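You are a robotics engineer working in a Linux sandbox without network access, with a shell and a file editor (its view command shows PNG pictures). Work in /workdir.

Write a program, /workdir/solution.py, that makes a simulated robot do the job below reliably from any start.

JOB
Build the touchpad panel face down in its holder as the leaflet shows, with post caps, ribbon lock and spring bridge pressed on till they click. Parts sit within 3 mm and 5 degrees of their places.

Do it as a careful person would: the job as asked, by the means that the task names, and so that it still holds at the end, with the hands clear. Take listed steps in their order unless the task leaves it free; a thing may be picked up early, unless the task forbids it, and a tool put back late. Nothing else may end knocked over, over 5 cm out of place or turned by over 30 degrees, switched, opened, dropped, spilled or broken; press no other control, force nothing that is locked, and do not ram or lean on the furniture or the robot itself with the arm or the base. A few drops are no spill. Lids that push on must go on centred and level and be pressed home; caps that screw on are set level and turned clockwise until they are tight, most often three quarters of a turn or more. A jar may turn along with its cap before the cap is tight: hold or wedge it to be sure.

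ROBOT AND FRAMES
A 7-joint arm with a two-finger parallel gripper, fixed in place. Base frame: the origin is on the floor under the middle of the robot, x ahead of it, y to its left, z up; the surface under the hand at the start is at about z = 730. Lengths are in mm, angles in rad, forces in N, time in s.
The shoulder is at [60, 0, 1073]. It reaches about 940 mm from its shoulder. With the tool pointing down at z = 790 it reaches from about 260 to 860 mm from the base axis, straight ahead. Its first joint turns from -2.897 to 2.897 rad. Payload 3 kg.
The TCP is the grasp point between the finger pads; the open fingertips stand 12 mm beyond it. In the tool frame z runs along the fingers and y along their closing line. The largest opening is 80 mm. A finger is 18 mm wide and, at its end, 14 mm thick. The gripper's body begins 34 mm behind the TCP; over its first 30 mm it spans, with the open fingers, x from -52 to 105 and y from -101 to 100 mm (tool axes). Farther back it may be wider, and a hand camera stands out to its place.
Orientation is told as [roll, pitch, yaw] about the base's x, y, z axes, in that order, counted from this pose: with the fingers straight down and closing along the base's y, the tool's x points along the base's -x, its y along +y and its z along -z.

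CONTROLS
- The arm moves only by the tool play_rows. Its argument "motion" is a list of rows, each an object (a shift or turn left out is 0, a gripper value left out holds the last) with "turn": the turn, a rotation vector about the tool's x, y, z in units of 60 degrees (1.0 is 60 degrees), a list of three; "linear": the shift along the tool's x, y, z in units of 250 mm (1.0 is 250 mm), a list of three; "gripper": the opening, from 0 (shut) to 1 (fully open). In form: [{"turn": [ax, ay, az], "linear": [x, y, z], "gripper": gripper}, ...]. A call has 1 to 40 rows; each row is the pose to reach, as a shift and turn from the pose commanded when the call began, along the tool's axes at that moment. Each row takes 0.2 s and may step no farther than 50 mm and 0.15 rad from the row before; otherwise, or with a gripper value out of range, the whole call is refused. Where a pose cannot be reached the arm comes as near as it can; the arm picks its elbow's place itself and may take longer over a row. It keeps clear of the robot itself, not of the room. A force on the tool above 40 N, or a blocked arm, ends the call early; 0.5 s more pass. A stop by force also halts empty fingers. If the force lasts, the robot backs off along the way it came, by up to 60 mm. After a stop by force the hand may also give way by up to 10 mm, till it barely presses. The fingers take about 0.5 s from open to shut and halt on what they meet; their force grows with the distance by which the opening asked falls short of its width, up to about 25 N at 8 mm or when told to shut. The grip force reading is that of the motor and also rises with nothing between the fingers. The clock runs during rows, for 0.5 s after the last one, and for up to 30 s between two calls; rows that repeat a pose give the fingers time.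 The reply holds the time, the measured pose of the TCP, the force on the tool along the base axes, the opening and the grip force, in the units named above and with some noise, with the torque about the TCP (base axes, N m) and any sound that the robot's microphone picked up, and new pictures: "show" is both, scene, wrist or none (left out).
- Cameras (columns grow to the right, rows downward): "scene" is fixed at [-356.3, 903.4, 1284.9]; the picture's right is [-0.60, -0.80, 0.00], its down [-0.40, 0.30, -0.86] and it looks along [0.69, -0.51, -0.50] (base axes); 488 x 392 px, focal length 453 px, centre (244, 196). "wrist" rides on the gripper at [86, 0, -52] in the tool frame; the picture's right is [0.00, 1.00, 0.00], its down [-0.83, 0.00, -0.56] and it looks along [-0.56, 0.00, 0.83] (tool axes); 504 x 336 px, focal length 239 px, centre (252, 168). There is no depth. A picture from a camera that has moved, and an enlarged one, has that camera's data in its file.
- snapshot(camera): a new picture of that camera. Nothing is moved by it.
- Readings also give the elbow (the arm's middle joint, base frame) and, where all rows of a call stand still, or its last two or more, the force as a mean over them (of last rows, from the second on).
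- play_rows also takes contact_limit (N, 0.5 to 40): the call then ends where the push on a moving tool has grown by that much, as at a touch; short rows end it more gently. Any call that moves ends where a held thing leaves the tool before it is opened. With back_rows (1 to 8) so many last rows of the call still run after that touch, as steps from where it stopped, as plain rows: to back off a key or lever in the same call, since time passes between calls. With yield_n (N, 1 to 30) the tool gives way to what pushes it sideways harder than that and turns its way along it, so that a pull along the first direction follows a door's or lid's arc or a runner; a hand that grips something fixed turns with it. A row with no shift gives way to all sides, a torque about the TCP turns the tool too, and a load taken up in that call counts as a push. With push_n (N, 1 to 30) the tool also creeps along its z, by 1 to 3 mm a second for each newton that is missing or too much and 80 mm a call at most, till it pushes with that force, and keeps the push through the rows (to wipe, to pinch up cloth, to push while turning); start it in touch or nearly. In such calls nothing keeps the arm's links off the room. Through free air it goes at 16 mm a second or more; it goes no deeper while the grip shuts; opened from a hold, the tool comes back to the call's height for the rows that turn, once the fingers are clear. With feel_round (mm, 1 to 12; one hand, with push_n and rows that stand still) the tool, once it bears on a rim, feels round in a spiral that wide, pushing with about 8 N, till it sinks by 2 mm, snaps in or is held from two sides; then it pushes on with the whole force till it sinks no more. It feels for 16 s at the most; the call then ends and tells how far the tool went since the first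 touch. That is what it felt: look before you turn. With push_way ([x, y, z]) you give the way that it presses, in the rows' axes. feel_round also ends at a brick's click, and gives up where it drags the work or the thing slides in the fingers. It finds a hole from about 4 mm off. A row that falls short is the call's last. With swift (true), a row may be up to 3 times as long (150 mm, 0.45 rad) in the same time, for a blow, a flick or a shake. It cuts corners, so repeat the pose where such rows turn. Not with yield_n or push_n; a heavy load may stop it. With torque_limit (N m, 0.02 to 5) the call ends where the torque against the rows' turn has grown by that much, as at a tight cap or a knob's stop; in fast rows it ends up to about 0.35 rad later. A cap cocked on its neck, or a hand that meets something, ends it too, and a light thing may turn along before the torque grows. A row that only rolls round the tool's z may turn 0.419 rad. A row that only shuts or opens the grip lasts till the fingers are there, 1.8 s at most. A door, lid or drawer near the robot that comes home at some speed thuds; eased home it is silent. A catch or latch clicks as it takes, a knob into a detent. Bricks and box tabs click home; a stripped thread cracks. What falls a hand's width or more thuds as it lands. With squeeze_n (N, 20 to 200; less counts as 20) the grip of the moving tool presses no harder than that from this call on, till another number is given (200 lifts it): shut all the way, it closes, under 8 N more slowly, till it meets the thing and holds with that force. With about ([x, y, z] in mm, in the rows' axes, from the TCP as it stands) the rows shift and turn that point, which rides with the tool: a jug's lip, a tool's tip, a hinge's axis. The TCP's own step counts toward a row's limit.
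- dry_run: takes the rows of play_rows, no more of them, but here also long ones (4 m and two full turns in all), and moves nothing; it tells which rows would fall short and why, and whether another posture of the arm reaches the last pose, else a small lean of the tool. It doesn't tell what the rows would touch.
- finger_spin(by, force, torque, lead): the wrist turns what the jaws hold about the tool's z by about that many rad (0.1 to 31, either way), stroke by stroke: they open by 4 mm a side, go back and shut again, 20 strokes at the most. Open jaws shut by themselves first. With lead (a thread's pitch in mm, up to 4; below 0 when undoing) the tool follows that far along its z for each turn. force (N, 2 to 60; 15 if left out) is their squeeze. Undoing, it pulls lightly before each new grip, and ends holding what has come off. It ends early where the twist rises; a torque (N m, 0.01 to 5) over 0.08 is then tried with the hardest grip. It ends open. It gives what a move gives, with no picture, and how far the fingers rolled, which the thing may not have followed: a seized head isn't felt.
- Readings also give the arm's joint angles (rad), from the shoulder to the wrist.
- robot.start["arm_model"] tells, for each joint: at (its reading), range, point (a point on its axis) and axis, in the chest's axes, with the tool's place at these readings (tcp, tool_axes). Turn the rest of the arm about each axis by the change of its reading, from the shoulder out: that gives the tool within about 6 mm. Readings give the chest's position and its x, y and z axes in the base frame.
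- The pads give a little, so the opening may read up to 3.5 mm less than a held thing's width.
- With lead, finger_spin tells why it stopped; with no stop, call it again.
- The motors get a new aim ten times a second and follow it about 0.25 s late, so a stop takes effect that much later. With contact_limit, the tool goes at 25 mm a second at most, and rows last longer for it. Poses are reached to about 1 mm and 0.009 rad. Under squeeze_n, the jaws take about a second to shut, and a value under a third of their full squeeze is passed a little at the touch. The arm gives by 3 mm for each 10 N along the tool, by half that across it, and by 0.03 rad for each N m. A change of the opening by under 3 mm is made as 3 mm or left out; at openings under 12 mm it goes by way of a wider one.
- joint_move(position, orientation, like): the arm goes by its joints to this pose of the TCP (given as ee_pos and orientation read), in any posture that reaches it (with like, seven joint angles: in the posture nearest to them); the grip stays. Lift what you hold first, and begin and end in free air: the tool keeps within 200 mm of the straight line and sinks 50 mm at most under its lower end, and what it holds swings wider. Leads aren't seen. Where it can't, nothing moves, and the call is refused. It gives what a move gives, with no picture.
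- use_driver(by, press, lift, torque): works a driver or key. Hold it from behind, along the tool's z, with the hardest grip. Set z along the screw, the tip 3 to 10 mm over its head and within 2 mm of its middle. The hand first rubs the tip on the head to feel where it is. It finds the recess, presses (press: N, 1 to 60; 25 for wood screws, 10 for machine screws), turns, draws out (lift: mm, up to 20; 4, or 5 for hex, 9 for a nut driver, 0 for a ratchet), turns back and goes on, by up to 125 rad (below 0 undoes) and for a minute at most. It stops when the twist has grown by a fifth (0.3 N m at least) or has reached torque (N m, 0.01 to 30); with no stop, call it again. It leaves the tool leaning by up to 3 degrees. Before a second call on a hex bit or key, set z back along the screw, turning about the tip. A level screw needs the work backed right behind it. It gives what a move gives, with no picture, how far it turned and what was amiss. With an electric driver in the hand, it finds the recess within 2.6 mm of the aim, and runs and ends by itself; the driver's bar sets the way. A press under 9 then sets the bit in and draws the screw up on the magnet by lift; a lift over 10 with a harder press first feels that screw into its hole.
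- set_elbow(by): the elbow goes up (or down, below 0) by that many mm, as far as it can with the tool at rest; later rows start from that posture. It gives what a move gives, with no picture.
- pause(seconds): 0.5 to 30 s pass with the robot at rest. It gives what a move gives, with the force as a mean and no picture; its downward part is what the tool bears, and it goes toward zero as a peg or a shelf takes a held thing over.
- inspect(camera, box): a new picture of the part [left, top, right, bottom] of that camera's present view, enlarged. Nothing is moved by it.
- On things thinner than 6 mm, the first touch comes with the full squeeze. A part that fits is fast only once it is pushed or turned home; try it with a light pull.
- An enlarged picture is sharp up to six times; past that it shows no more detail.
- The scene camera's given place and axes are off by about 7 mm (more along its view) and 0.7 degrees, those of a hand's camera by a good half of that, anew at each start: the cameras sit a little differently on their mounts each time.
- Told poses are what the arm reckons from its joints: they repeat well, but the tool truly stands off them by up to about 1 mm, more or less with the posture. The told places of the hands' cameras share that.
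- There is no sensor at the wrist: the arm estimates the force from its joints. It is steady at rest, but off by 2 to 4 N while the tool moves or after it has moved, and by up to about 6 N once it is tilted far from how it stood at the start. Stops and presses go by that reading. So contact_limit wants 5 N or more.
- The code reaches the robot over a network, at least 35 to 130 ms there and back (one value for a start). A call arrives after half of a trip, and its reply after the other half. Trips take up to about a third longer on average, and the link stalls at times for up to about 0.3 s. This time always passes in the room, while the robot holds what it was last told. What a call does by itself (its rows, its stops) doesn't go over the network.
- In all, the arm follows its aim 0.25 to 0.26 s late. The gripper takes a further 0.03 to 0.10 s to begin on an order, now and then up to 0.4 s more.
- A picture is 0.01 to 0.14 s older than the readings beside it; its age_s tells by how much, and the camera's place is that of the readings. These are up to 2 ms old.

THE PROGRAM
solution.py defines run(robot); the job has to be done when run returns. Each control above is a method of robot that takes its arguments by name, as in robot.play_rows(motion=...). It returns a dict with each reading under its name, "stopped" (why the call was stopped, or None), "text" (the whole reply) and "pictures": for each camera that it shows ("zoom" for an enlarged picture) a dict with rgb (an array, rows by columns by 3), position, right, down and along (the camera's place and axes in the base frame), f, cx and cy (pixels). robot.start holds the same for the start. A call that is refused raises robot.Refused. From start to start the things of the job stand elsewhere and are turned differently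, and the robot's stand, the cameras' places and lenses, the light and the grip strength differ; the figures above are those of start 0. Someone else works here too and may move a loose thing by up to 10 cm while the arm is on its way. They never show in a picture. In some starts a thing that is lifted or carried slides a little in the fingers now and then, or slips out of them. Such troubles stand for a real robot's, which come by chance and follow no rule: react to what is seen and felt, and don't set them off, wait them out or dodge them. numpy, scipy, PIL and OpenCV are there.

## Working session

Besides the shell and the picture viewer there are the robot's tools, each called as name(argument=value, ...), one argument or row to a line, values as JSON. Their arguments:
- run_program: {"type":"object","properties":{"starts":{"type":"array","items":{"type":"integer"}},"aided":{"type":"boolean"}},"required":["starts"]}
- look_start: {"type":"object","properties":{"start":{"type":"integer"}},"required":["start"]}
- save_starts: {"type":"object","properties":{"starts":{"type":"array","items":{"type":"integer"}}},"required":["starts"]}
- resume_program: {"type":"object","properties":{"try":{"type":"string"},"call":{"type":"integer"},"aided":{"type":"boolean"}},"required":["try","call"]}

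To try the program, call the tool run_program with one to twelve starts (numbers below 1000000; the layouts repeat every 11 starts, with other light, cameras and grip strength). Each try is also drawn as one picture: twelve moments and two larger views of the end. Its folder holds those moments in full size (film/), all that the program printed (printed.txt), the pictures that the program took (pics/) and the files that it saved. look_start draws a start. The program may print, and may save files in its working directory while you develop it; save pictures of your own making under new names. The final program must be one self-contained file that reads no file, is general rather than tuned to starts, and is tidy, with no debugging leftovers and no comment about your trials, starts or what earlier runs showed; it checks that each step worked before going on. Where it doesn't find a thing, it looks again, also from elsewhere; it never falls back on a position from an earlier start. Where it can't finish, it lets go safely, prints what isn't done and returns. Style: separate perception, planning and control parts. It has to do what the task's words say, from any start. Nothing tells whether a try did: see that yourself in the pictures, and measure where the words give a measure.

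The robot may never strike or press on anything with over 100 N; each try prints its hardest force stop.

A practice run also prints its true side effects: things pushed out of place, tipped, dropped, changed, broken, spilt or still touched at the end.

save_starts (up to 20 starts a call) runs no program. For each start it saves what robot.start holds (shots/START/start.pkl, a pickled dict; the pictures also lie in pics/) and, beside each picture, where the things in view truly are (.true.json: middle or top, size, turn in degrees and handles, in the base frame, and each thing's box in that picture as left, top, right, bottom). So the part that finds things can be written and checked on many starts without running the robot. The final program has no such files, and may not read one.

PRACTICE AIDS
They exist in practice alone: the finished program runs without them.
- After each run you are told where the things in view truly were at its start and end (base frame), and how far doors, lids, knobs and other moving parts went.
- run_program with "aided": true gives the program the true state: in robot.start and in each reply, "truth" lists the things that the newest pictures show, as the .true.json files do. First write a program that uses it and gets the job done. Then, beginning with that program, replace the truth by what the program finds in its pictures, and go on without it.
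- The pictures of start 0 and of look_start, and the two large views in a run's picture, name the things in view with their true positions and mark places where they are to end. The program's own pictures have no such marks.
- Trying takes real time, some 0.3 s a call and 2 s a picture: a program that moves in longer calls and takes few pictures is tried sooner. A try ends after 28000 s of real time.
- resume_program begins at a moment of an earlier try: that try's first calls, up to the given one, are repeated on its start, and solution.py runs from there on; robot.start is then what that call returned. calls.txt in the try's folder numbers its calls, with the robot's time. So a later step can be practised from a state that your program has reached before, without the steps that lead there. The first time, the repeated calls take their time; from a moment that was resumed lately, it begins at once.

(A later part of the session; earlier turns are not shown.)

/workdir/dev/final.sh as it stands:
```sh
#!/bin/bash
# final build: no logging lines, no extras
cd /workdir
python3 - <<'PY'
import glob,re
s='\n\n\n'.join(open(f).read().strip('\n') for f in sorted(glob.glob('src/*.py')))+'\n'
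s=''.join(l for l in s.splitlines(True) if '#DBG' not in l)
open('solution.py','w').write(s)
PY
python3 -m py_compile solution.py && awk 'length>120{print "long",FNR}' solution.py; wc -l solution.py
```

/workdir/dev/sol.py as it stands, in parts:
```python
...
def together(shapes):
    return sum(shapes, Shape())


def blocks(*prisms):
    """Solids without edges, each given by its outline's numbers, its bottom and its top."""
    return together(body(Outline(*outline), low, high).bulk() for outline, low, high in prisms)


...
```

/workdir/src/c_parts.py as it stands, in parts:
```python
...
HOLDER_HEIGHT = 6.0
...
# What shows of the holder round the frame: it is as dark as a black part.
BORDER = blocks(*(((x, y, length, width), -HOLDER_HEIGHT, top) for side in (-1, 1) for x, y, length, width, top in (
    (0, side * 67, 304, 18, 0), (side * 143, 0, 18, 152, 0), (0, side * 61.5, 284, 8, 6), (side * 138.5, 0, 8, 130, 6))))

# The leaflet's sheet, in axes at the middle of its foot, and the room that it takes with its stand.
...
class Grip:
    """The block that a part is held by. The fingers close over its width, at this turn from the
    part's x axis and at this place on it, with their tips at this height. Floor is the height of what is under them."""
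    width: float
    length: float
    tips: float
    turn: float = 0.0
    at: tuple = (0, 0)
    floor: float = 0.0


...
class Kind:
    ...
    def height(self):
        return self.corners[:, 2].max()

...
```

```bash
cd /workdir; cat src/f_planning.py src/g_control.py
```

```text
# ---------------------------------------------------------------------------
# Planning: the arm's postures
# ---------------------------------------------------------------------------

class Kinematics:
    """Postures with the elbow straight over the line from the shoulder to the hand."""
    MOVING = [0, 1, 3, 4, 5, 6]
    LEAST_ELBOW_BEND = 0.6

    def __init__(self, start):
        model = start["arm_model"]
        chest = pose(start["chest position"])
        chest[:3, :3] = np.transpose(start["chest axes"])
        tool = pose(model["tcp"])
        tool[:3, :3] = Rotation.from_matrix(np.transpose(model["tool_axes"])).as_matrix()
        self.tool = chest @ tool
        self.home = np.array(model["at"])
        self.limits = np.array(model["range"]) + [0.04, -0.04]
        self.limits[3, 0] = self.LEAST_ELBOW_BEND
        self.points = apply(chest, model["point"])
        self.axes = unit(np.array(model["axis"]) @ chest[:3, :3].T)
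        self.shoulder = self.points[0]
        self.wrist = apply(inverse(self.tool), self.points[5])
        self.span = norm(np.diff(self.points[[1, 3, 5]], axis=0), 1).sum()

    def forward(self, joints):
        """The tool's pose, and a point and the axis of each joint."""
        turns = Rotation.from_rotvec(self.axes * (joints - self.home)[:, None]).as_matrix()
        motion, points, axes = np.eye(4), [], []
        for point, axis, turn in zip(self.points, self.axes, turns):
            points.append(apply(motion, point))
            axes.append(motion[:3, :3] @ axis)
            step = np.eye(4)
            step[:3, :3], step[:3, 3] = turn, point - turn @ point
            motion = motion @ step
        return motion @ self.tool, np.array(points), np.array(axes)

    def bearing(self, position):
        return np.arctan2(position[1] - self.shoulder[1], position[0] - self.shoulder[0])

    def distance(self, position):
        return norm(np.asarray(position)[:2] - self.shoulder[:2])

    def may_reach(self, position):
        return self.distance(position) < 900

    def spans(self, target):
        """Whether the stretched arm is long enough. The wrist lies on a circle round the tool's axis."""
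        shoulder = apply(inverse(target), self.shoulder)
        return np.hypot(norm(shoulder[:2]) - norm(self.wrist[:2]), shoulder[2] - self.wrist[2]) < self.span

    def solve(self, target):
        """The joint angles for this pose of the tool, or None."""
        if not self.spans(target):
            return None
        bearing = self.bearing(target[:3, 3])
        joints = np.array([bearing, 0.4, 0, 1.6, 0, np.pi - 2, wrap(bearing - yaw_of(target), -3.93)])
        for _ in range(25):
            tool, points, axes = self.forward(joints)
            error = np.r_[(target[:3, 3] - tool[:3, 3]) / 300, turn_of(target @ inverse(tool))]
            if norm(error) < 1e-3:
                inside = np.all((joints > self.limits[:, 0]) & (joints < self.limits[:, 1]))
                return joints if inside else None
            rates = np.c_[np.cross(axes, tool[:3, 3] - points) / 300, axes][self.MOVING].T
            step = np.linalg.solve(rates.T @ rates + 1e-4 * np.eye(6), rates.T @ error)
            joints[self.MOVING] += step * min(1, 0.6 / norm(step))
            joints[3] = max(joints[3], self.LEAST_ELBOW_BEND - 0.05)
        return None


# ---------------------------------------------------------------------------
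# Planning: grasps and routes
# ---------------------------------------------------------------------------

class NoWay(Failure):
    """The hand cannot get there."""


APPROACH = pose((0, 0, -65))
RELEASE = 7.0
NO_LOAD = np.zeros((0, 3))
CLUTTER_HEIGHT = 26.0
CROWDING = 8.0  # the cost of leaving the hand just a millimetre of room


@dataclass
class Grasp:
    """The tool's pose in a part's frame, the part's pose in the tool's frame once the
    fingers have shut, the width between them then, and the opening to come with."""
    tool: np.ndarray
    held: np.ndarray
    width: float
    opening: float


def squared(kind, turn):
    """The turn that shutting the fingers brings a grasp to, with the width and length of what they hold there."""
    if not kind.turns:
        return turn, kind.grip.width, kind.grip.length
    quarters = round(turn / (np.pi / 2))
    return (quarters * np.pi / 2, *np.roll([kind.grip.width, kind.grip.length], quarters))


def grasp_on(kind, turn=0.0, lean=0.0, offset=0.0, roll=0.0, short=0.0, rise=0.0, spare=14.0):
    """The kind's grip, turned about the vertical and leaning about the closing line. It may come offset along
    that line and rolled out of it (shutting takes out both), short of the middle by a share, higher up,
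    and with less of the opening to spare."""
    def tool(turn, roll):
        pads = inverse(kind.lie) @ level_pose(*kind.grip.at, tips + 6, kind.grip.turn + np.pi / 2 + turn)
        leaning = tool_pose((-np.sign(lean) * short * min(length, 30), 0, 0), 0, lean)
        return pads @ leaning @ pose(turn=(roll, 0, 0)) @ pose((0, 0, -6))

    square, width, length = squared(kind, turn)
    cos, sin = np.cos(turn - square), abs(np.sin(turn - square))
    needed = min(width * cos + length * sin, (width + 18 * sin) / cos) + 2 * abs(offset)
    opening = needed + np.clip(80 - needed, 5, spare)
    dip = abs(roll) * (opening / 2 + 14) + roll * offset + 9 * abs(np.sin(lean)) - 6 * (1 - np.cos(lean))
    tips = max(kind.grip.tips + rise, kind.grip.floor + dip)
    return Grasp(tool(turn, roll) @ pose((0, offset, 0)), inverse(tool(square, 0)), width, opening)


def skew_penalty(kind, turn):
    """How far a turn of the grip is from the plain one; infinite where the part would spin out of it."""
    square, width, length = squared(kind, turn)
    skew = abs(turn - square)
    if skew > 0.5 * np.arctan2(length, width):
        return np.inf
    return 2 * skew * (1 + kind.size.max() / 60) + (width != kind.grip.width)


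def grasp_choices(kind, turns):
    """The arguments for grasp_on with their penalties, from the plain grasp to ever more crooked ones."""
    leans, rolls = np.arange(-8, 9) * 0.1, np.arange(-3, 4) * 0.06
    offsets = np.array([0, 3, -3, 6, -6, 12, -12, 18, -18, 24, -24])
    options = [turns, leans, offsets, rolls, (0, 0.25), (0, 3), (12, 5)]
    penalties = sum(np.ix_([skew_penalty(kind, turn) for turn in turns], 2 * np.abs(leans), np.abs(offsets) / 20,
                           8 * np.abs(rolls), (0, 1), (0, 1), (0, 1)))
    for index in zip(*np.unravel_index(np.argsort(penalties, axis=None, kind="stable"), penalties.shape)):
        yield penalties[index], [option[k] for option, k in zip(options, index)]


class Planner:
    """Chooses grasps and routes that the arm reaches and that keep it clear of all that is known."""

    def __init__(self, kinematics, world, mount):
        self.kinematics, self.world, self.mount = kinematics, world, mount
        self.hand = hand_body(mount).skin

    @property
    def tall(self):
        return self.world.backdrop() + [self.world.walls()]

    def clearance(self, joints, opening, obstacles, load=NO_LOAD, flying=False, most=15.0):
        """The gap round the hand, the forearm and the load (points in the tool's frame). In flight
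        all of them are to stay over whatever may stand on the table; else the fingers may touch it."""
        tool, pivots, _ = self.kinematics.forward(joints)
        points = apply(tool, np.vstack([self.hand, fingers(round(opening)).skin, load]))
        forearm = np.linspace(pivots[3], pivots[5], 6)
        lowest = points[:, 2].min() - CLUTTER_HEIGHT if flying else points[:len(self.hand), 2].min() - 3
        return min([lowest - self.world.table_z] + [distance(points, *thing, most) for thing in obstacles]
                   + [distance(forearm, *thing, most + 70) - 70 for thing in self.tall])

    def stance(self, tool, opening, obstacles, load=NO_LOAD):
        """The cost of coming to this pose along the fingers, infinite where that cannot be done."""
        there = self.kinematics.solve(tool)
        room = 0 if there is None else self.clearance(there, opening, obstacles, load)
        before = self.kinematics.solve(tool @ APPROACH) if room > 0.5 else None
        if before is None:
            return np.inf
        room = min(room, self.clearance(there + 0.3 * (before - there), opening, obstacles),
                   self.clearance(before, 80, obstacles, flying=True))
        return 0.3 * abs(there[6]) + 0.5 * abs(there[4]) + CROWDING / room if room > 0.5 else np.inf

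    def all_round(self, item, count):
        """Turns of the item's grip, starting from one that is square to the item, or to the table."""
        first = 0 if item.kind.turns else yaw_of(self.world.bench) - yaw_of(item.base)
        return first + np.arange(count) * 2 * np.pi / count

    def to_seat(self, item, seat):
        """The best upright grasp of the item, with its pose on the seat; or None."""
        kind, obstacles = item.kind, self.world.obstacles(but=item)
        grasps = [grasp_on(kind, turn) for turn in self.all_round(item, 2 if kind.turns else 24)]
        options = sorted(((self.stance(item.pose @ grasp.tool, grasp.opening, obstacles), grasp) for grasp in grasps),
                         key=lambda option: option[0])
        plans = [(np.inf, None, None)]
        for cost, grasp in options[:2 if kind.turns else 1]:
            ends = {0: np.arange(4) * np.pi / 2 - yaw_of(grasp.tool), 1: [0], 2: [0, np.pi]}[kind.turns]
            for goal in (seat @ level_pose(0, 0, 0, end) for end in ends if cost < np.inf):
                release = self.stance(goal @ grasp.tool, grasp.width + RELEASE, obstacles)
                plans.append((cost + 2 * release, grasp, goal))
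        cost, grasp, goal = min(plans, key=lambda plan: plan[0])
        return (grasp, goal) if cost < np.inf else None

    def any_grasp(self, item):
        """The least crooked grasp of an item that cannot be taken upright, or None."""
        kind, obstacles = item.kind, self.world.obstacles(but=item)
        least, best = 12.0, None
        for penalty, choice in islice(grasp_choices(kind, self.all_round(item, 48)), 100000):
            if penalty + 1 > least:
                break
            grasp = grasp_on(kind, *choice)
            tool = item.pose @ grasp.tool
            if grasp.opening > 80 or not self.kinematics.spans(tool):
                continue
            swept, room = apply(tool, sweep(round(grasp.opening))), CROWDING / (least - penalty)
            points = apply(tool, np.vstack([fingers(round(grasp.opening)).skin[::3], self.hand[::11]]))
            met = next((k for k, thing in enumerate(obstacles)
                        if distance(points, *thing, 9) < room or distance(swept, *thing, 1) < 0.5), None)
            if met is not None:
                obstacles.insert(0, obstacles.pop(met))  # it is likely to be in the next one's way, too
                continue
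            cost = penalty + self.stance(tool, grasp.opening, obstacles)
            if cost < least:
                least, best = cost, grasp
                best.dbg = np.round(choice, 2).tolist(), round(float(cost), 1)  #DBG
        return best

    def dragging(self, item):
        """For an item that is hemmed in: where to set the shut fingertips on its top, and the shift
        that takes it to where it can be gripped. None where there is no such way."""
        obstacles, skin = self.world.obstacles(but=item), apply(item.pose, item.kind.shape.skin)
        top, upper = skin[skin[:, 2] > skin[:, 2].max() - 1].mean(0), skin[skin[:, 2] > skin[:, 2].min() + 3]
        grasps = [grasp_on(item.kind, turn) for turn in self.all_round(item, 4)]
        touches = [tool_pose(top + 12 * UP, yaw_of(self.world.frame) + turn) for turn in np.arange(8) * np.pi / 4]
        for length, heading in product((20, 35, 50), yaw_of(self.world.frame) + np.arange(16) * np.pi / 8):
            way = length * np.array([np.cos(heading), np.sin(heading), 0])
            path = np.vstack([upper + share * way for share in (0.25, 0.5, 0.75, 1)])
            moved = shifted(item.pose, way)
            if (min(distance(path, *thing, 1) for thing in obstacles) > 0
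                    and any(self.stance(moved @ grasp.tool, grasp.opening, obstacles) < 4 for grasp in grasps)):
                for touch in touches:
                    if all(self.stance(shifted(touch, share * way), 0, obstacles) < 9 for share in (0, 0.5, 1)):
                        return touch, way
        return None

    def tipping(self, item, margin=0.0):
        """For a fallen item on the table: a grasp that leans one way, and the pose to let go of it in, with the
        hand leaning the other way. From there it drops over toward upright. None where there is no room."""
        def has_room(place, grasp):
            return self.stance(place @ inverse(grasp.held), grasp.opening, obstacles) < 8

        def grounded(place):
            return shifted(place, (self.world.table_z - apply(place, kind.shape.skin)[:, 2].min()) * UP)

        kind, obstacles = item.kind, self.world.obstacles(but=item)
        plans = [(margin + (1.12 if tilt_of(item.pose) > 3 else 1.02), None, None)]
        for turn, way in product(self.all_round(item, 2 if kind.turns else 8), (0.05, -0.05)):
            grasps = [grasp_on(kind, turn, lean) for lean in way * np.arange(-17, 18)]
            for first in islice((grasp for grasp in grasps if has_room(item.pose, grasp)), 1):
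                places = (grounded(item.pose @ last.tool @ first.held) for last in grasps[::-1])
                tipped = next((place for place in places if has_room(place, first)), item.pose)
                plans.append((tilt_of(item.pose) - tilt_of(tipped), first, tipped))
        _, grasp, tipped = max(plans, key=lambda plan: plan[0])
        return None if grasp is None else (grasp, tipped)

    def free_places(self, item, grasp):
        """The item as it could be set down on the table from this grasp, nearest first."""
        kind, bench, obstacles = item.kind, self.world.bench, self.world.obstacles(but=item)
        in_the_way = obstacles + [other.solid for other in self.world.taken]
        grid = apply(bench, [(x, y, 0) for x in range(-400, 401, 20) for y in range(-160, 161, 20)])
        for position in sorted(grid, key=lambda position: norm(position - item.pose[:3, 3])):
            if self.kinematics.distance(position) > 770:
                continue
            swing = self.kinematics.bearing(position) - self.kinematics.bearing(item.pose[:3, 3])
            for turn in (0, -0.6, 0.6, -1.2, 1.2) if kind.turns else (0,):
                moved = Item(kind, level_pose(*position, yaw_of(item.base) + swing + turn) @ kind.lie, was=item)
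                skin = apply(moved.pose, kind.shape.skin)
                if (apply(inverse(bench), skin)[:, 1].min() > self.world.seen_low[1] + 20
                        and all(distance(skin, *thing) > (45 if kind.upright else 12) for thing in in_the_way)
                        and self.stance(moved.pose @ inverse(grasp.held), grasp.opening, obstacles) < 4.5):
                    yield moved

    def resting_place(self, item, grasp, seat):
        """A free place from where the item can go to the seat or, if it has fallen over, be stood up; or None."""
        refused, apart = [], 45 if item.kind.span < 60 else 5
        untried = (moved for moved in self.free_places(item, grasp)
                   if all(differ(other.base, moved.base, apart, 1, 0.3) for other in refused))
        for moved in islice(untried, 80):
            if self.tipping(moved, 0.05) if item.kind.upright else self.to_seat(moved, seat):
                return moved.pose
            refused.append(moved)
        return None

    def viewpoints(self, point, height):
        """Poses, with the fingers about this high over the point, that give a free view of it from different sides."""
        obstacles = self.world.obstacles()
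        for turn in (0.7, -0.7, 2.1, -2.1, 0, np.pi):
            over = tool_pose(point + height * UP, self.kinematics.bearing(point) + turn)
            aimed = over @ pose((0.67 * height - 51, 0, 0))  # the camera looks back across the fingers
            for tool in (self.raised(aimed, rise, pull) for rise, pull in ((0, 0), (30, 60), (60, 140))):
                camera, joints = tool @ self.mount, self.kinematics.solve(tool)
                way = unit(camera[:3, 3] - point)
                sight = np.linspace(point + 14 * way, camera[:3, 3], 50)
                if (joints is not None and way @ camera[:3, 2] < -0.9 and self.clearance(joints, 80, obstacles) > 10
                        and min(distance(sight, *thing) for thing in obstacles) > 0):
                    yield tool
                    break

    def route(self, joints, target, opening, obstacles, load=NO_LOAD):
        """Poses with their postures, to be gone through by the joints, that lead to the target."""
        def room(posture):
            return self.clearance(posture, opening, obstacles, load, flying=True)

        def length(leg):
            return np.abs(stops[leg[1]][1] - stops[leg[0]][1]) @ [40, 35, 25, 25, 10, 12, 6]

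        @lru_cache(maxsize=None)
        def is_clear(leg):
            between = np.linspace(stops[leg[0]][1], stops[leg[1]][1], int(length(leg)) + 3)
            return all(room(posture) >= margin for posture in between[1:])

        start, goal = self.kinematics.forward(joints)[0], self.kinematics.solve(target)
        if goal is None:
            raise NoWay("a pose is out of reach")
        margin = np.clip(min(room(joints), room(goal)) - 2, 0.5, 9)
        stops = [(start, joints), (target, goal)]
        if is_clear((0, 1)):
            return stops[1:]
        if room(goal) >= margin:
            vias = [via for share in (0, 0.5, 1) for via in self.round_about(blend(start, target, share))]
            stops += [(via, posture) for via in vias if (posture := self.kinematics.solve(via)) is not None]
        detours = [[(0, a), (a, 1)] if a == b else [(0, a), (b, 1), (a, b)]
                   for a, b in product(range(2, len(stops)), repeat=2)]
        for legs in sorted(detours, key=lambda legs: sum(10 + length(leg) for leg in legs)):
            if all(map(is_clear, legs)):
                return [stops[end] for _, end in legs[:1] + legs[2:] + legs[1:2]]
        raise NoWay("there is no clear way")

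    def round_about(self, tool):
        """Poses over and round this one, for a detour."""
        over = [self.raised(tool, rise, pull) for rise, pull in ((40, 0), (90, 0), (60, 100), (150, 60), (200, 160))]
        headings = yaw_of(self.world.bench) + np.arange(8) * np.pi / 4
        return over + [shifted(tool, (120 * np.cos(heading), 120 * np.sin(heading), 30)) for heading in headings]

    def raised(self, tool, rise, pull):
        """The pose lifted, and drawn toward the robot as far as that leaves room."""
        bearing = self.kinematics.bearing(tool[:3, 3])
        pull = min(pull, self.kinematics.distance(tool[:3, 3]) - 380)
        return shifted(tool, (-pull * np.cos(bearing), -pull * np.sin(bearing), rise))

# ---------------------------------------------------------------------------
# Control
# ---------------------------------------------------------------------------

class Refusal(Failure):
    """The robot would not carry out a call."""


class Arm:
    """The robot's controls in terms of poses. Rows are laid out from the measured
    pose, so each call also takes out what the one before fell short by."""

    def __init__(self, robot):
        self.robot = robot
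        self.clicks = 0
        self.note(robot.start)
        self.mount = inverse(self.pose) @ told_camera(robot.start["pictures"]["wrist"])

    def call(self, control, **arguments):
        try:
            return getattr(self.robot, control)(**arguments)
        except self.robot.Refused as refusal:
            raise Refusal(f"{control} was refused: {refusal}") from refusal

    def note(self, reply):
        self.reply = reply
        self.clicks += re.search(r"heard:.*\b(snap|click)", reply["text"]) is not None
        turn = Rotation.from_euler("xyz", reply["orientation"]).as_rotvec()
        self.pose = pose(reply["ee_pos"], turn) @ FINGERS_DOWN
        self.joints = np.array(reply["joint angles"])
        self.opening = reply["opening"]
        self.force = np.array(reply["wrist_force"])
        return reply

    def play(self, poses, opening=None, **options):
        rows = []
        for target in poses:
            change = inverse(self.pose) @ target
            row = {"linear": (change[:3, 3] / 250).tolist(), "turn": (turn_of(change) / (np.pi / 3)).tolist()}
            if opening is not None:
                row["gripper"] = float(np.clip(opening / 80, 0, 1))
            rows.append(row)
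        return self.note(self.call("play_rows", motion=rows, **options))

    def move(self, target, step=30.0, rest=1, opening=None, **options):
        """Goes straight to the target, by at most step mm a row."""
        change = inverse(self.pose) @ target
        count = int(np.clip(max(norm(change[:3, 3]) / step, norm(turn_of(change)) / 0.12) + 1, 1, 40 - rest))
        poses = [blend(self.pose, target, k / count) for k in range(1, count + 1)]
        return self.play(poses + [target] * rest, opening, **options)

    def shift(self, by, **options):
        return self.move(shifted(self.pose, by), **options)

    def trim(self, target, point, tries=3):
        """The arm reaches its aim only to about a millimetre. This corrects the aim
        till the point (in the tool's frame) is as near its place as the arm can get."""
        for attempt in range(tries):
            miss = apply(inverse(self.pose) @ target, point) - point
            turn = turn_of(inverse(self.pose) @ target)
            miss[2] = 0
            miss[np.abs(miss) < 0.35 + 0.05 * attempt] = 0
            turn[np.abs(turn) < 0.005 + 0.001 * attempt] = 0
            if not miss.any() and not turn.any():
                return
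            self.play([self.pose @ pose(point + miss, turn) @ pose(-point)] * 2)

    def grip(self, opening):
        return self.play([self.pose] * 2, opening)

    def shut(self):
        """Shuts the fingers softly, then fully unless they have met something fixed. Tells whether they did."""
        before = self.force
        self.play([self.pose] * 2, 0, squeeze_n=20)
        dbg('soft', self.opening, (self.force - before).round(1), self.reply['stopped'] or '')  #DBG
        if norm(self.force - before) > 14:
            return False
        return not self.note(self.call("play_rows", motion=[{"gripper": 0.0}], squeeze_n=200))["stopped"]

    def swing(self, target, joints):
        """Goes to the target by the joints, in the posture given."""
        angles = Rotation.from_matrix((target @ FINGERS_DOWN)[:3, :3]).as_euler("xyz")
        return self.note(self.call("joint_move", position=target[:3, 3].tolist(), orientation=angles.tolist(),
                                   like=joints.tolist()))

    def push(self, force, rows, by=(0, 0, 0), **options):
        """Presses straight down with this force, and meanwhile shifts by this."""
        down = (-UP @ self.pose[:3, :3]).tolist()
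        poses = [shifted(self.pose, part) for part in np.linspace((0, 0, 0), by, rows)]
        return self.play(poses, push_n=force, push_way=down, **options)

    def ease(self, force):
        """Takes a push off again: the arm has given way to it."""
        self.shift(0.27 * force * UP, step=4, rest=0)

    def draw_back(self, by, **options):
        self.move(self.pose @ pose((0, 0, -by)), step=12, **options)

    def settle(self):
        self.play([self.pose])

    def look(self, point=None, half=56):
        """A picture from the wrist, enlarged round a point if one is given."""
        if point is None or half > 160:
            raw = self.call("snapshot", camera="wrist")["pictures"]["wrist"]
        else:
            whole = Picture(self.robot.start["pictures"]["wrist"], self.mount, self.pose, self.opening)
            size = np.array([1.5 * half, half])
            middle = np.clip(whole.project(point), size, whole.rgb.shape[1::-1] - size)
            box = np.r_[middle - size, middle + size].astype(int).tolist()
            raw = self.call("inspect", camera="wrist", box=box)["pictures"]["zoom"]
        return Picture(raw, self.mount, self.pose, self.opening)

    def look_from_scene(self):
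        raw = self.call("snapshot", camera="scene")["pictures"]["scene"]
        return Picture(raw, inverse(self.pose) @ told_camera(raw), self.pose, self.opening)
```

```bash
cd /workdir; sed -n 1,300p src/h_task.py
```

```text
# ---------------------------------------------------------------------------
# The job: getting about, and looking for things
# ---------------------------------------------------------------------------

ROUGH_TABLE_Z = 730.0


@dataclass(eq=False)
class Hold:
    """A part in the fingers: its pose in the tool's frame, their opening on it, and the pose last seen."""
    kind: Kind
    pose: np.ndarray
    opening: float
    seen: np.ndarray = None


class Scout:
    """Moves the hand about the table and keeps track of what is on it."""
    SURVEY = [(260, -20, 0), (260, -200, 0), (0, -200, 0), (-260, -200, 0), (-260, -20, 0)]
    FURTHER_SURVEY = [(0, -50, 0), (380, -100, -0.6), (380, 60, 0.3), (130, 20, -1.2), (-130, 20, 1.2),
                      (-380, 60, -0.3), (-380, -100, 0.6), (-130, -130, 0), (130, -130, 0)]
    SURE_MERIT, FAIR_MERIT = 0.53, 0.42

    def __init__(self, robot):
        self.arm = Arm(robot)
        self.kinematics = Kinematics(robot.start)
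        self.world = self.planner = None
        self.steps = list(STEPS)  # those still to be done
        self.hold = None
        self.stray = None  # a part that is unaccounted for, where it was last

    @property
    def needed(self):
        return [kind for kind, _ in self.steps]

    def check_hold(self):
        hold, arm = self.hold, self.arm
        if hold is not None and (arm.opening < hold.opening - 3.5 or "left the tool" in (arm.reply["stopped"] or "")):
            self.hold, self.stray = None, Item(hold.kind, arm.pose @ hold.pose)
            dbg('DROPPED', hold.kind.name, self.arm.reply['stopped'], apply(inverse(self.world.frame), self.arm.pose[:3, 3]))  #DBG
            raise Failure(f"the {hold.kind.name} slipped out of the fingers")

    def travel(self, target):
        """Goes to the target with whatever the hand holds. The arm may refuse to go
        from one crooked posture to another; the hand is then first set upright."""
        try:
            self.follow_route(target)
        except Refusal:
            dbg('REFUSED', self.arm.joints)  #DBG
            self.follow_route(tool_pose(self.arm.pose[:3, 3] + 40 * UP, yaw_of(self.arm.pose)))
            self.follow_route(target)

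    def follow_route(self, target):
        arm = self.arm
        load = NO_LOAD if self.hold is None else apply(self.hold.pose, self.hold.kind.shape.skin)
        for via, joints in self.planner.route(arm.joints, target, arm.opening, self.world.obstacles(), load):
            arm.swing(via, joints)
            dbg('swing', arm.reply['time_s'], arm.reply['stopped'], np.round(arm.joints - joints, 2).tolist() if np.abs(arm.joints - joints).max() > .1 else '')  #DBG
            self.check_hold()
            if arm.reply["stopped"]:
                raise Failure("the arm was stopped on its way")

    def visit(self, targets):
        """Comes to rest at each of the targets in turn, leaving out those that it cannot get to."""
        for target in targets:
            try:
                self.travel(target)
            except NoWay:
                continue
            self.arm.settle()
            yield target

    def lookout(self, position, turn=0.0):
        """A pose high over the table from which the camera looks outward."""
        bearing, radius = self.kinematics.bearing(position), max(self.kinematics.distance(position), 370)
        place = self.kinematics.shoulder[:2] + radius * np.array([np.cos(bearing), np.sin(bearing)])
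        return tool_pose((*place, ROUGH_TABLE_Z + (260 if radius < 520 else 225)), bearing + turn)

    def swing_to_lookout(self, position):
        """Goes to a lookout while nothing is known yet of what stands on the table."""
        target = self.lookout(position)
        joints = self.kinematics.solve(target)
        if joints is not None:
            self.arm.swing(target, joints)
            self.arm.settle()

    def find_frame(self):
        """Leaves the hand over the frame. Gives the frame's pose and a picture of it."""
        arm, shoulder = self.arm, self.kinematics.shoulder
        glances = [spot_frame(picture, ROUGH_TABLE_Z) for picture in (arm.look_from_scene(), arm.look())]
        seen = max(glances, key=lambda seen: seen.support)
        for bearing in (0.4, 1.0, -0.2, 1.6, -0.8, 0.4):
            aim = seen.pose[:3, 3] if seen.support > 0.55 else apply(level_pose(*shoulder, bearing), (560, 0, 0))
            self.swing_to_lookout(aim - 190 * unit((aim - shoulder) * [1, 1, 0]))
            picture = arm.look()
            seen = spot_frame(picture, ROUGH_TABLE_Z)
            dbg('spotted', twist_of(seen.pose), round(seen.support, 2), seen.count)  #DBG
            if seen.support > 0.7 and gap(seen.pose, pose(aim)) < 90:
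                return level_pose(*seen.pose[:3, 3], yaw_of(seen.pose)), picture
        raise Failure("the frame was not found")

    def get_bearings(self):
        """Finds the frame and the leaflet, and measures how the camera sits on the hand."""
        arm = self.arm
        frame, overview = self.find_frame()
        world = self.world = World(frame, table_tone(overview, frame))
        world.chart(overview)
        world.locate_leaflet([overview])
        self.planner = Planner(self.kinematics, world, arm.mount)
        tag('cal')  #DBG
        sides = ((35, 0, np.pi), (0, 10, np.pi / 2), (-35, 0, 0), (0, -10, -np.pi / 2))
        for height in (100, 130, 85):
            stands = [world.bench @ tool_pose((x, y, height), yaw) for x, y, yaw in sides]
            views = [arm.look() for _ in self.visit(stands)]
            arm.grip(25)
            finger_views = views[-1:] + [arm.look(arm.pose[:3, 3])]
            arm.grip(80)
            arm.mount, world.frame, agreed = calibrate(views, finger_views, arm.mount, world.frame)
            self.planner = Planner(self.kinematics, world, arm.mount)
            dbg('mount', twist_of(arm.mount), 'frame', twist_of(world.frame), agreed)  #DBG
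            if agreed:
                return
        raise Failure("the pictures of the frame do not agree with each other")

    def survey(self):
        """Looks over the table till all the parts that are still needed have been found."""
        world, pictures = self.world, []
        tag('survey')  #DBG
        for views in (self.SURVEY, self.FURTHER_SURVEY):
            for _ in self.visit(self.lookout(apply(world.bench, (x, y, 0)), turn) for x, y, turn in views):
                pictures.append(self.arm.look())
                world.chart(pictures[-1])
            world.locate_leaflet(pictures)
            dbg('leaflet', twist_of(inverse(world.bench) @ world.leaflet), world.seen_low, world.seen_high)  #DBG
            world.take_stock(pictures, self.needed, self.kinematics.may_reach)
            if not world.lacking(self.needed):
                return

    def give_up_on(self, item, reason):
        """Takes a loose item off the list. It is to be searched for, unless there are enough without it."""
        self.world.loose.remove(item)
        if FROM_AFAR.get(item.kind, item.kind) in self.world.lacking(self.needed):
            self.stray = item
        raise Failure(f"the {item.kind.name} {reason}")

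    def examine(self, item):
        """Looks at a loose item from where the hand is and brings it up to date. Tells whether it was as expected."""
        arm, world, size = self.arm, self.world, item.kind.size.max()
        tag(item.kind.name + ' table')  #DBG
        stand, seen = arm.pose, None
        if size < 80:
            seen = world.find_again(arm.look(apply(item.pose, 8 * UP), 56 if size < 50 else 84), item, 16)
        seen = seen or world.find_again(arm.look(), item, 130)
        if seen is None:
            for _ in self.visit([self.lookout(self.planner.raised(item.pose, 0, 100)[:3, 3])]):
                seen = world.find_again(arm.look(), item, 150)
        if seen is None:
            self.give_up_on(item, "is not where it was")
        if item.kind.turns == 2 and abs(yaw_of(inverse(item.pose) @ seen.pose)) > np.pi / 2:
            seen.pose = seen.pose @ level_pose(0, 0, 0, np.pi)
        expected = seen.kind is item.kind and not differ(item.pose, seen.pose, 8, 1, 0.15)
        dbg('examined', seen.kind.name, twist_of(inverse(item.pose) @ seen.pose), expected, err(seen))  #DBG
        item.kind, item.pose = seen.kind, seen.pose
        if expected and differ(stand, arm.pose, 5, 5, 0.05):
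            self.travel(stand)
        return expected

    def close_views(self, item):
        """Pictures of the item from two sides."""
        point, size = item.middle[:3, 3], item.kind.size.max()
        tag('close')  #DBG
        return [self.arm.look(point, max(56, 1.1 * size + 25))
                for _ in islice(self.visit(self.planner.viewpoints(point, 60 + 0.5 * size)), 2)]

    def comb(self, kind, place):
        """What may be a part of this kind, in enlarged pictures round a place. Best first."""
        arm, world, found = self.arm, self.world, []
        tag('comb')  #DBG
        for x, y in sorted(product((0, -105, 105), (0, -125, 125)), key=norm):
            point = place + arm.pose[:3, :2] @ (x, y)
            picture = arm.look(point, 58 + 0.45 * kind.size.max())
            found += [world.weigh([picture], guess) for guess in world.guess_fallen(picture, kind, point, 75, 2)]
            if any(item.merit > 0.55 for item in found):
                break
        kept = []
        for item in sorted(found, key=lambda item: -item.merit):
            if (item.merit > 0.25 and self.kinematics.may_reach(item.pose[:3, 3])
                    and not any(item.overlaps(other) for other in kept)):
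                kept.append(item)
        dbg('combed', [(apply(inverse(world.frame), i.middle[:3, 3]).round().tolist(), round(float(tilt_of(i.pose)), 2), round(float(i.merit), 2)) for i in kept])  #DBG
        return kept

    def search(self, kind, near):
        """Looks for a part that may lie anyhow: near where it was last, then all over the table.
        A doubtful match counts only where there is no better one."""
        world, doubtful = self.world, []
        sweep = [(apply(world.bench, (x, y, 0)), 1) for y in (-110, 110) for x in (0, -320, 320)]
        for place, looks in [(near, 3)] + sweep:
            place = np.r_[place[:2], world.level_under(place[None])]
            for _ in islice(self.visit(self.planner.viewpoints(place + 15 * UP, 200)), looks):
                for rough in self.comb(kind, place)[:3]:
                    if any(rough.overlaps(item) and item.merit > rough.merit - 0.1 for item in doubtful):
                        continue
                    pictures = self.close_views(rough)
                    item = world.identify(pictures, kind, rough) if pictures else rough
                    dbg('identified', apply(inverse(world.frame), item.middle[:3, 3]).round(), round(float(tilt_of(item.pose)), 2), round(float(item.merit), 2), item.dbg, err(item))  #DBG
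                    if pictures and item.merit > self.SURE_MERIT:
                        return item
                    doubtful.append(item)
        fair = [item for item in doubtful if item.merit > self.FAIR_MERIT]
        return max(fair, key=lambda item: item.merit, default=None)


# ---------------------------------------------------------------------------
# The job: handling loose parts
# ---------------------------------------------------------------------------

class Handler(Scout):
    """Picks parts up from the table, and brings back those that fell."""

    def __init__(self, robot):
        super().__init__(robot)
        self.missed = None  # the item that the fingers last failed to get

    def approach(self, item, grasp):
        heights = (100, 65) if item.kind.size.max() > 150 else (65, 100)
        if next(self.visit(item.pose @ grasp.tool @ pose((0, 0, -height)) for height in heights), None) is None:
            raise NoWay(f"there is no clear way to the {item.kind.name}")

    def take(self, item, grasp):
        """Comes down on the item and shuts the fingers on it."""
        arm, target = self.arm, item.pose @ grasp.tool
        arm.move(target @ pose((0, 0, item.kind.grip.tips - 37)), opening=grasp.opening)
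        arm.move(target, step=5, contact_limit=10)
        miss = twist_of(inverse(target) @ arm.pose)
        gripped = norm(miss[:3]) < 4 and arm.shut() and -4.5 < arm.opening - grasp.width < 1.2
        dbg('take', arm.reply['time_s'], miss, arm.opening, arm.reply['grasp_force'], arm.reply['stopped'])  #DBG
        if not gripped:
            self.missed = item
            arm.grip(grasp.opening)
            arm.move(target @ APPROACH, step=15, contact_limit=20)
            raise Failure(f"the {item.kind.name} could not be gripped")
        self.world.loose = [other for other in self.world.loose if other is not item]
        miss *= [1, 0, 1, 0, 1, 0]
        self.hold, self.stray = Hold(item.kind, inverse(pose(miss[:3], miss[3:])) @ grasp.held, arm.opening), None

    def drag(self, touch, way):
        """Sets the shut fingertips on a part and slides it along."""
        arm, self.missed = self.arm, None
        arm.grip(0)
        self.travel(touch @ APPROACH)
        arm.move(shifted(touch, 15 * UP), step=15, rest=0)
        arm.move(shifted(touch, -3 * UP), step=2.5, contact_limit=7)
        dbg('drag', twist_of(inverse(touch) @ arm.pose), way.round())  #DBG
        arm.push(6, min(int(norm(way)), 40), way, contact_limit=20)
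        dbg('dragged', twist_of(inverse(shifted(touch, way)) @ arm.pose), arm.force, arm.reply['stopped'])  #DBG
        arm.draw_back(65)
        arm.grip(80)

    def let_go(self):
        """Opens the fingers a little and draws the hand back along them."""
        self.hold, self.stray = None, Item(self.hold.kind, self.arm.pose @ self.hold.pose)
        self.arm.grip(self.arm.opening + RELEASE + 1)
        self.arm.draw_back(55)

    def lift_off(self):
        arm = self.arm
        for way in (3 * UP, -45 * arm.pose[:3, 2], 12 * UP):
            arm.shift(way, step=12, rest=0, contact_limit=25)
            self.check_hold()
            if arm.reply["stopped"]:
                self.let_go()
                self.missed = self.stray
                raise Failure(f"the {self.stray.kind.name} is stuck")

    def set_down(self, place):
        """Puts the lifted part on the table."""
        arm, target = self.arm, place @ inverse(self.hold.pose)
        self.world.taken.append(Item(self.hold.kind, place))  # till the place has proved good
        self.travel(shifted(target, 40 * UP))
        arm.move(shifted(target, -3 * UP), step=4, contact_limit=7)
        dbg('set down', twist_of(inverse(target) @ arm.pose), apply(inverse(self.world.frame), place[:3, 3]).round(), round(float(tilt_of(place)), 2))  #DBG
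        self.check_hold()
        if arm.pose[2, 3] - target[2, 3] > 8:
            raise Failure(f"something is in the way of the {self.hold.kind.name}")
        self.world.taken.pop()
        self.let_go()

    def free_place(self, item, grasp, seat):
        place = self.planner.resting_place(item, grasp, seat)
        if place is None:
            raise Failure(f"there is no room to set down the {item.kind.name}")
        return place

    def free_hand(self, seat):
        """Puts back on the table what the fingers hold, and leaves them open, clear of everything."""
        arm, hold = self.arm, self.hold
        if hold is not None:
```

```bash
cd /workdir; sed -n 301,600p src/h_task.py
```

```text
            if arm.pose[2, 3] < self.world.table_z + 100:
                self.lift_off()
            grasp = Grasp(inverse(hold.pose), hold.pose, hold.opening, hold.opening + RELEASE + 1)
            self.set_down(self.free_place(Item(hold.kind, arm.pose @ hold.pose), grasp, seat))
        if arm.pose[2, 3] < self.world.table_z + 90:
            arm.shift((self.world.table_z + 90 - arm.pose[2, 3]) * UP, step=15)
        arm.grip(80)

    def recover(self, seat):
        """Finds the stray part and brings it to stand upright on the table."""
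        world, planner, kind = self.world, self.planner, self.stray.kind.upright or self.stray.kind
        for _ in range(6):
            item = self.stray = self.search(kind, self.stray.pose[:3, 3])
            if item is None:
                return
            on_table = world.is_on_table(item)
            tipping = planner.tipping(item) if on_table and item.kind.upright else None
            grasp, place = tipping or (planner.any_grasp(item), None)
            hemmed_in = grasp is None or (self.missed is not None and gap(self.missed.middle, item.middle) < 3)
            dbg('recover', getattr(grasp, 'dbg', grasp and 'tip'), hemmed_in)  #DBG
            if hemmed_in and (plan := planner.dragging(item)):
                self.drag(*plan)
            elif grasp is None:
                raise Failure(f"the {kind.name} cannot be reached")
            elif on_table and item.kind is kind:
                self.stray = None
                world.loose.append(Item(kind, level_pose(*item.pose[:2, 3], world.table_z, yaw_of(item.pose))))
                return
            else:
                place = self.free_place(item, grasp, seat) if place is None else place
                self.approach(item, grasp)
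                self.take(item, grasp)
                self.lift_off()
                self.set_down(place)
                self.arm.grip(80)
        raise Failure(f"the fallen {kind.name} could not be stood up")

    def candidates(self, kind):
        """The loose parts that may be of this kind, nearest first."""
        loose = sorted(self.world.loose, key=lambda item: gap(item.pose, self.arm.pose))
        found = [item for item in loose if item.kind is kind]
        return found or [item for item in loose if item.kind is FROM_AFAR.get(kind)]

    def fetch(self, kind, seat):
        """Picks up a part of this kind, first moving it to a better place if need be. Gives its pose on the seat."""
        planner = self.planner
        for _ in range(8):
            if not self.candidates(kind):
                self.survey()
            items = self.candidates(kind)
            if not items:
                self.stray = Item(kind, self.world.frame)
                raise Failure(f"no {kind.name} was found")
            planned = ((item, plan) for item in items if (plan := planner.to_seat(item, seat)))
            item, plan = next(planned, (items[0], None))
            grasp = plan[0] if plan else planner.any_grasp(item)
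            if grasp is None:
                self.give_up_on(item, "cannot be reached")
            dbg('fetch', item.kind.name, getattr(grasp, 'dbg', ''), apply(inverse(self.world.bench), item.pose[:3, 3]).round())  #DBG
            self.approach(item, grasp)
            if not self.examine(item) or item.kind is not kind:
                continue
            if plan:
                self.take(item, grasp)
                return plan[1]
            place = self.free_place(item, grasp, seat)
            self.take(item, grasp)
            self.lift_off()
            self.set_down(place)
            self.world.loose.append(Item(kind, place))
            self.stray = None
        raise Failure(f"no {kind.name} could be picked up")


# ---------------------------------------------------------------------------
# The job: fitting the parts
# ---------------------------------------------------------------------------

class Assembler(Handler):
    """Fits the parts one by one."""
    ATTEMPTS = 8
    PRESS = 27

    def __init__(self, robot):
        super().__init__(robot)
        self.clicks_before = 0

    @property
    def clicked(self):
        return self.arm.clicks > self.clicks_before

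    def watch_hold(self, lifted=True):
        """Looks how the part lies in the fingers, and follows it if it has slid. A small part is known
        better from where it stood on the table, so only its changes count. Gives the picture."""
        arm, hold = self.arm, self.hold
        size = hold.kind.size.max()
        picture = arm.look(apply(arm.pose, 12 * UP), 70) if size < 50 else arm.look()
        guess = arm.pose @ hold.pose
        seen = fit(picture, hold.kind.shape, guess, (0.7, 0.4, 2, 0.01, 0.03, 0.01), [picture.hand], arm.pose)
        if lifted and seen.support < 0.75:
            slid = (2, 0.4, 5, 0.01, 0.1, 0.01) if size > 50 else (0.7, 0.4, 5, 0.01, 0.03, 0.01)
            wide = fit(picture, hold.kind.shape, guess, slid, [picture.hand], arm.pose)
            seen = wide if wide.support > seen.support + 0.12 else seen
        dbg('held', twist_of(inverse(arm.pose) @ seen.pose @ inverse(hold.pose)), round(seen.support, 2), seen.count, err(Item(hold.kind, arm.pose @ hold.pose), arm.pose))  #DBG
        if seen.support > 0.5:
            in_hand = inverse(arm.pose) @ seen.pose
            plain = differ(in_hand, hold.pose, 2, 3.5, 0.08)
            if size > 105 or (lifted and plain):
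                hold.pose = in_hand
            elif hold.seen is not None and hold.kind is not SPRING:
                hold.pose = in_hand @ inverse(hold.seen) @ hold.pose
            hold.seen = in_hand if lifted or not plain else None
        return picture

    def height_over(self, goal):
        return (self.arm.pose @ self.hold.pose)[2, 3] - goal[2, 3]

    def carry(self, goal):
        """Lifts the part clear of all else and brings it over its seat."""
        arm, world = self.arm, self.world
        tag(self.hold.kind.name + ' gripped')  #DBG
        self.watch_hold(lifted=False)
        level = 12 + max([world.frame[2, 3] + 34] + [item.pose[2, 3] + item.kind.height for item in world.built])
        origin = Item(self.hold.kind, arm.pose @ self.hold.pose)
        arm.shift((level - world.table_z) * UP, step=15)
        self.check_hold()
        try:
            self.travel(shifted(goal, (level - goal[2, 3]) * UP) @ inverse(self.hold.pose))
        except NoWay:
            world.taken.append(origin)
            raise

    def line_up(self, goal):
        """Sets the held part just over its guides by sight. Gives the seat as it is seen from there."""
        arm, world, kind = self.arm, self.world, self.hold.kind
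        arm.move(shifted(goal, (kind.entry + 7) * UP) @ inverse(self.hold.pose), step=12)
        self.check_hold()
        tag(kind.name + ' hand')  #DBG
        picture = self.watch_hold()
        blockers = [picture.hand, (kind.shape, arm.pose @ self.hold.pose)] + [item.solid for item in world.built]
        seen = fit(picture, FRAME, world.frame, (0.6, 0.6, 0.15, 0.001, 0.001, 0.002), blockers)
        dbg('local frame', twist_of(inverse(world.frame) @ seen.pose), round(seen.support, 2), seen.count)  #DBG
        if seen.support > 0.6 and seen.count > 20:
            goal = seen.pose @ inverse(world.frame) @ goal
        if not kind.turns:
            goal = level_pose(*goal[:3, 3], yaw_of(arm.pose @ self.hold.pose))
        hover = shifted(goal, (kind.entry + 3) * UP) @ inverse(self.hold.pose)
        arm.move(hover)
        self.check_hold()
        arm.trim(hover, self.hold.pose[:3, 3])
        self.check_hold()
        say(self, 'hover', goal)  #DBG
        return goal

    def insert(self, goal):
        """Lowers the held part onto its seat, feeling for the way in if it catches, and presses it
        if it is one that clicks. Tells whether it went in."""
        arm, kind = self.arm, self.hold.kind
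        engaged = min(kind.entry - 1.6, 5)
        arm.shift(-(self.height_over(goal) + 3) * UP, step=2.5, contact_limit=7)
        self.check_hold()
        say(self, 'lower', goal)  #DBG
        if self.height_over(goal) > engaged:
            arm.push(10, 4, feel_round=3)
            self.check_hold()
            say(self, 'feel', goal)  #DBG
            sunk = self.height_over(goal) <= engaged + 0.6
            arm.ease(10)
            self.check_hold()
            if not sunk and not (kind.clicks and self.clicked):
                return False
        if kind.clicks and not self.clicked:
            arm.push(self.PRESS, 8)
            self.check_hold()
            say(self, 'push', goal)  #DBG
            arm.ease(self.PRESS)
            self.check_hold()
        return True

    def mount(self, goal):
        """Puts the held part in its place and lets go of it. Gives that place as it was seen."""
        self.carry(goal)
        for _ in range(3):
            aim = self.line_up(goal)
            if self.insert(aim):
                self.let_go()
                return aim
        raise Failure(f"the {self.hold.kind.name} does not go into its place")

    def press_home(self, kind, goal):
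        """Presses a part that has not clicked with the shut fingertips."""
        arm = self.arm
        on_top = tool_pose(apply(goal, (kind.height + 12) * UP), yaw_of(arm.pose))
        arm.grip(0)
        self.travel(shifted(on_top, (kind.entry + 12) * UP))
        arm.move(on_top, step=2.5, contact_limit=7)
        arm.push(30, 10)
        if not self.clicked:
            arm.shift(-2 * UP, step=1, rest=4)
        height = arm.pose[2, 3] - on_top[2, 3]
        dbg('pressed', height, self.clicked)  #DBG
        arm.ease(30)
        arm.draw_back(45, opening=60)
        if not self.clicked and height > 1.5:
            raise Failure(f"the {kind.name} does not click")

    def sits(self, kind, goal, raised=0.0):
        """Whether the part is seen in its place, or raised over it by no more than this."""
        item = Item(kind, goal)
        tag(kind.name + ' placed')  #DBG
        picture = self.arm.look(apply(goal, 8 * UP), 84) if kind.size.max() < 50 else self.arm.look()
        return self.world.shows([picture], item, raised) or self.world.shows(self.close_views(item), item, raised)

    def install(self, kind, seat):
        """Fits one part, going on from whatever state the attempt before has left."""
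        goal = seat
        left_there = self.stray is not None and gap(self.stray.pose, seat) < 15 + kind.size.min() / 2
        if not (left_there and self.sits(kind, seat, kind.entry if kind.clicks else 0)):
            if self.stray is not None:
                self.recover(seat)
            goal = self.fetch(kind, seat)
            self.clicks_before = self.arm.clicks
            goal = self.mount(goal)
        if kind.clicks and not self.clicked:
            self.press_home(kind, goal)
        self.arm.grip(60)
        if not self.sits(kind, goal):
            raise Failure(f"the {kind.name} does not sit in its place")
        self.world.built.append(Item(kind, goal))
        self.stray = None

    def do_step(self, kind, seat):
        """Tries to fit a part till it sits, or the attempts are used up."""
        for attempt in range(self.ATTEMPTS):
            try:
                if attempt:
                    self.free_hand(seat)
                if attempt >= 2 and self.stray is None:
                    self.survey()
                self.install(kind, seat)
                return
            except Failure as failure:
                dbg('FAIL', failure)  #DBG
                print(f"Trouble: {failure}.")
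        raise Failure(f"the {kind.name} could not be fitted")

    def assemble(self):
        self.get_bearings()
        self.survey()
        while self.steps:
            kind, place = self.steps[0]
            dbg('STEP', kind.name, place, self.arm.reply['time_s'])  #DBG
            self.do_step(kind, self.world.frame @ pose(place))
            self.steps.pop(0)

    def stand_clear(self):
        """Leaves the hand empty and well over the table."""
        if self.world is None:
            return
        try:
            self.free_hand(self.world.frame)
        except Failure:
            if self.hold is not None:
                self.arm.shift((self.world.table_z - self.arm.pose[2, 3]) * UP, step=5, contact_limit=7)
                self.let_go()
        self.arm.shift(50 * UP, opening=80)


def run(robot):
    assembler = Assembler(robot)
    try:
        assembler.assemble()
        print("The touchpad panel is built.")
    except (Failure, np.linalg.LinAlgError) as failure:
        print(f"Stopped: {failure}. Not fitted: {', '.join(kind.name for kind in assembler.needed)}.")
    try:
        assembler.stand_clear()
    except Failure as failure:
        print(f"The hand may not be clear: {failure}.")
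    finish(assembler)  #DBG
```

```bash
cd /workdir; python3 - <<'PY'
p='src/c_parts.py'
s=open(p).read()
s=s.replace('''    """The block that a part is held by. The fingers close over its width, at this turn from the
    part's x axis and at this place on it, with their tips at this height. Floor is the height of what is under them."""''','''    """The block that a part is held by. The fingers close over its width, at this turn from the part's
    x axis and at this place on it, with their tips at this height. Floor is the height of what is under them."""''')
s=s.replace('''BORDER = blocks(*(((x, y, length, width), -HOLDER_HEIGHT, top) for side in (-1, 1) for x, y, length, width, top in (
    (0, side * 67, 304, 18, 0), (side * 143, 0, 18, 152, 0), (0, side * 61.5, 284, 8, 6), (side * 138.5, 0, 8, 130, 6))))
''','''BORDER = together(blocks(((0, side * 67, 304, 18), -HOLDER_HEIGHT, 0), ((side * 143, 0, 18, 152), -HOLDER_HEIGHT, 0),
                         ((0, side * 61.5, 284, 8), -HOLDER_HEIGHT, 6), ((side * 138.5, 0, 8, 130), -HOLDER_HEIGHT, 6))
                  for side in (-1, 1))
''')
open(p,'w').write(s)
PY
dev/final.sh; cd dev; cat mk_resume.py; python3 mk_resume.py 032_start122 693.4; cd ..; dev/build.sh dev/x_log.py dev/x_resume.py; cat dev/x_resume.py | cut -c1-200 | head -40; cat dev/f.sh
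```

```text
2243 solution.py
"""usage: mk_resume.py RUN LOGLINE-TIME [stop_after_steps]: writes dev/x_resume.py, to go on from the call that ended at that robot time"""
from u import *
run,t=sys.argv[1],float(sys.argv[2]); stop=int(sys.argv[3]) if len(sys.argv)>3 else 99
L=open(f'/workdir/runs/{run}/log.txt').read().split('\n')
steps=[l for l in L if l.startswith('STEP') and float(l.split()[-1])<=t]; n=len(steps)-1
P=pics(run,'survey'); m=P[0].d['mount']; F=frame_of(run); F=level_pose(*F[:3,3],yaw_of(F))
o=[p for p in pics(run,'cal')][0]; table=table_tone(pic(run,o.i-1,m),F)
l=[l for l in L if l.startswith('leaflet')][0]; v=logvec(l); a=re.findall(r'\[ *([-\d.]+) +([-\d.]+) *\]',l)
drop=None; now=0
for l in L:
    mm=re.match(r'(swing|take) ([\d.]+)',l)
    if mm: now=float(mm.group(2))
    if l.startswith('DROPPED') and now<=t: drop=[float(x) for x in re.findall(r'\[([^\]]*)\]',l)[-1].split()]
st=ld('/workdir/shots/0/start.pkl')
open('/workdir/dev/x_resume.py','w').write(f'''

class _P:
    def __init__(s,r):
        s._r=r; s.start=dict(r.start); s.start.setdefault('arm_model',{st['arm_model']!r}); s.start['pictures']=r.snapshot(camera='wrist')['pictures']
    def __getattr__(s,k): return getattr(s._r,k)
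def _bear(A):
    A.arm.mount=np.array({m.tolist()!r}); W=A.world=World(np.array({F.tolist()!r}),{tuple(float(x) for x in table)!r})
    W.leaflet=W.bench@pose({v[:3].tolist()!r},{v[3:].tolist()!r}); W.seen_low,W.seen_high=np.array({[float(x) for x in a[-2]]!r}),np.array({[float(x) for x in a[-1]]!r})
    W.built=[Item(k,W.frame@pose(s)) for k,s in STEPS[:{n}]]; A.steps=A.steps[{n}:{n}+{stop}]; A.planner=Planner(A.kinematics,W,A.arm.mount)
    dbg('mount', twist_of(A.arm.mount), 'frame', twist_of(W.frame))
    A.free_hand(W.frame); st=A.steps; A.steps=STEPS[{n}+1:]; _sv(A); A.steps=st; A.stray=Item(A.steps[0][0],W.frame@pose({drop!r})); A.skip=True
_sv=Scout.survey
def _sv2(A):
    if A.__dict__.pop('skip',False): return
    _sv(A)
Scout.get_bearings=_bear; Scout.survey=_sv2
_run2=run
def run(robot): _run2(_P(robot))
''')
calls=[l.split() for l in open(f'/workdir/runs/{run}/calls.txt')]
print('step',n,STEPS[n][0].name,'call',[c for c in calls if float(c[1])<=t][-3:])
step 15 spring bridge call [['469', '692.0', 's', 'play_rows'], ['470', '693.4', 's', 'play_rows'], ['471', '693.4', 's', 'snapshot']]


class _P:
    def __init__(s,r):
        s._r=r; s.start=dict(r.start); s.start.setdefault('arm_model',{'at': [0.64822, -0.73391, -0.29304, 2.69252, -0.21171, 1.17007, 0.51191], 'range': [[-2.86234, 2.86234], [-1.72788, 1.72788], [-2
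    def __getattr__(s,k): return getattr(s._r,k)
def _bear(A):
    A.arm.mount=np.array([[0.008633022348712403, -0.8280031365476338, -0.5606570045869461, 83.53395956933797], [0.9999484657170948, 0.010143580155589709, 0.000416763307216493, -0.3219187027511708], [0
    W.leaflet=W.bench@pose([14.2, 197.5, 0.0],[0.0, 0.0, 0.015]); W.seen_low,W.seen_high=np.array([-809.053, -248.534]),np.array([543.951, 424.23])
    W.built=[Item(k,W.frame@pose(s)) for k,s in STEPS[:15]]; A.steps=A.steps[15:15+99]; A.planner=Planner(A.kinematics,W,A.arm.mount)
    dbg('mount', twist_of(A.arm.mount), 'frame', twist_of(W.frame))
    A.free_hand(W.frame); st=A.steps; A.steps=STEPS[15+1:]; _sv(A); A.steps=st; A.stray=Item(A.steps[0][0],W.frame@pose([106.91, -3.989, 86.821])); A.skip=True
_sv=Scout.survey
def _sv2(A):
    if A.__dict__.pop('skip',False): return
    _sv(A)
Scout.get_bearings=_bear; Scout.survey=_sv2
_run2=run
def run(robot): _run2(_P(robot))
#!/bin/bash
grep -v -E "^swing|^  pic" | sed -E 's/; the commanded pose[^.]*got//; s/stopped in row [0-9]+: the force on the tool changed by as much as was asked/TOUCH/; s/; the commanded pose is now the measured one//g; s/stopped in row [0-9]+: it sank and bears again, or is held from two sides/SANK/g; s/the tool went since the first touch/went/; s/[()]//g' | cut -c1-${1:-190}
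```

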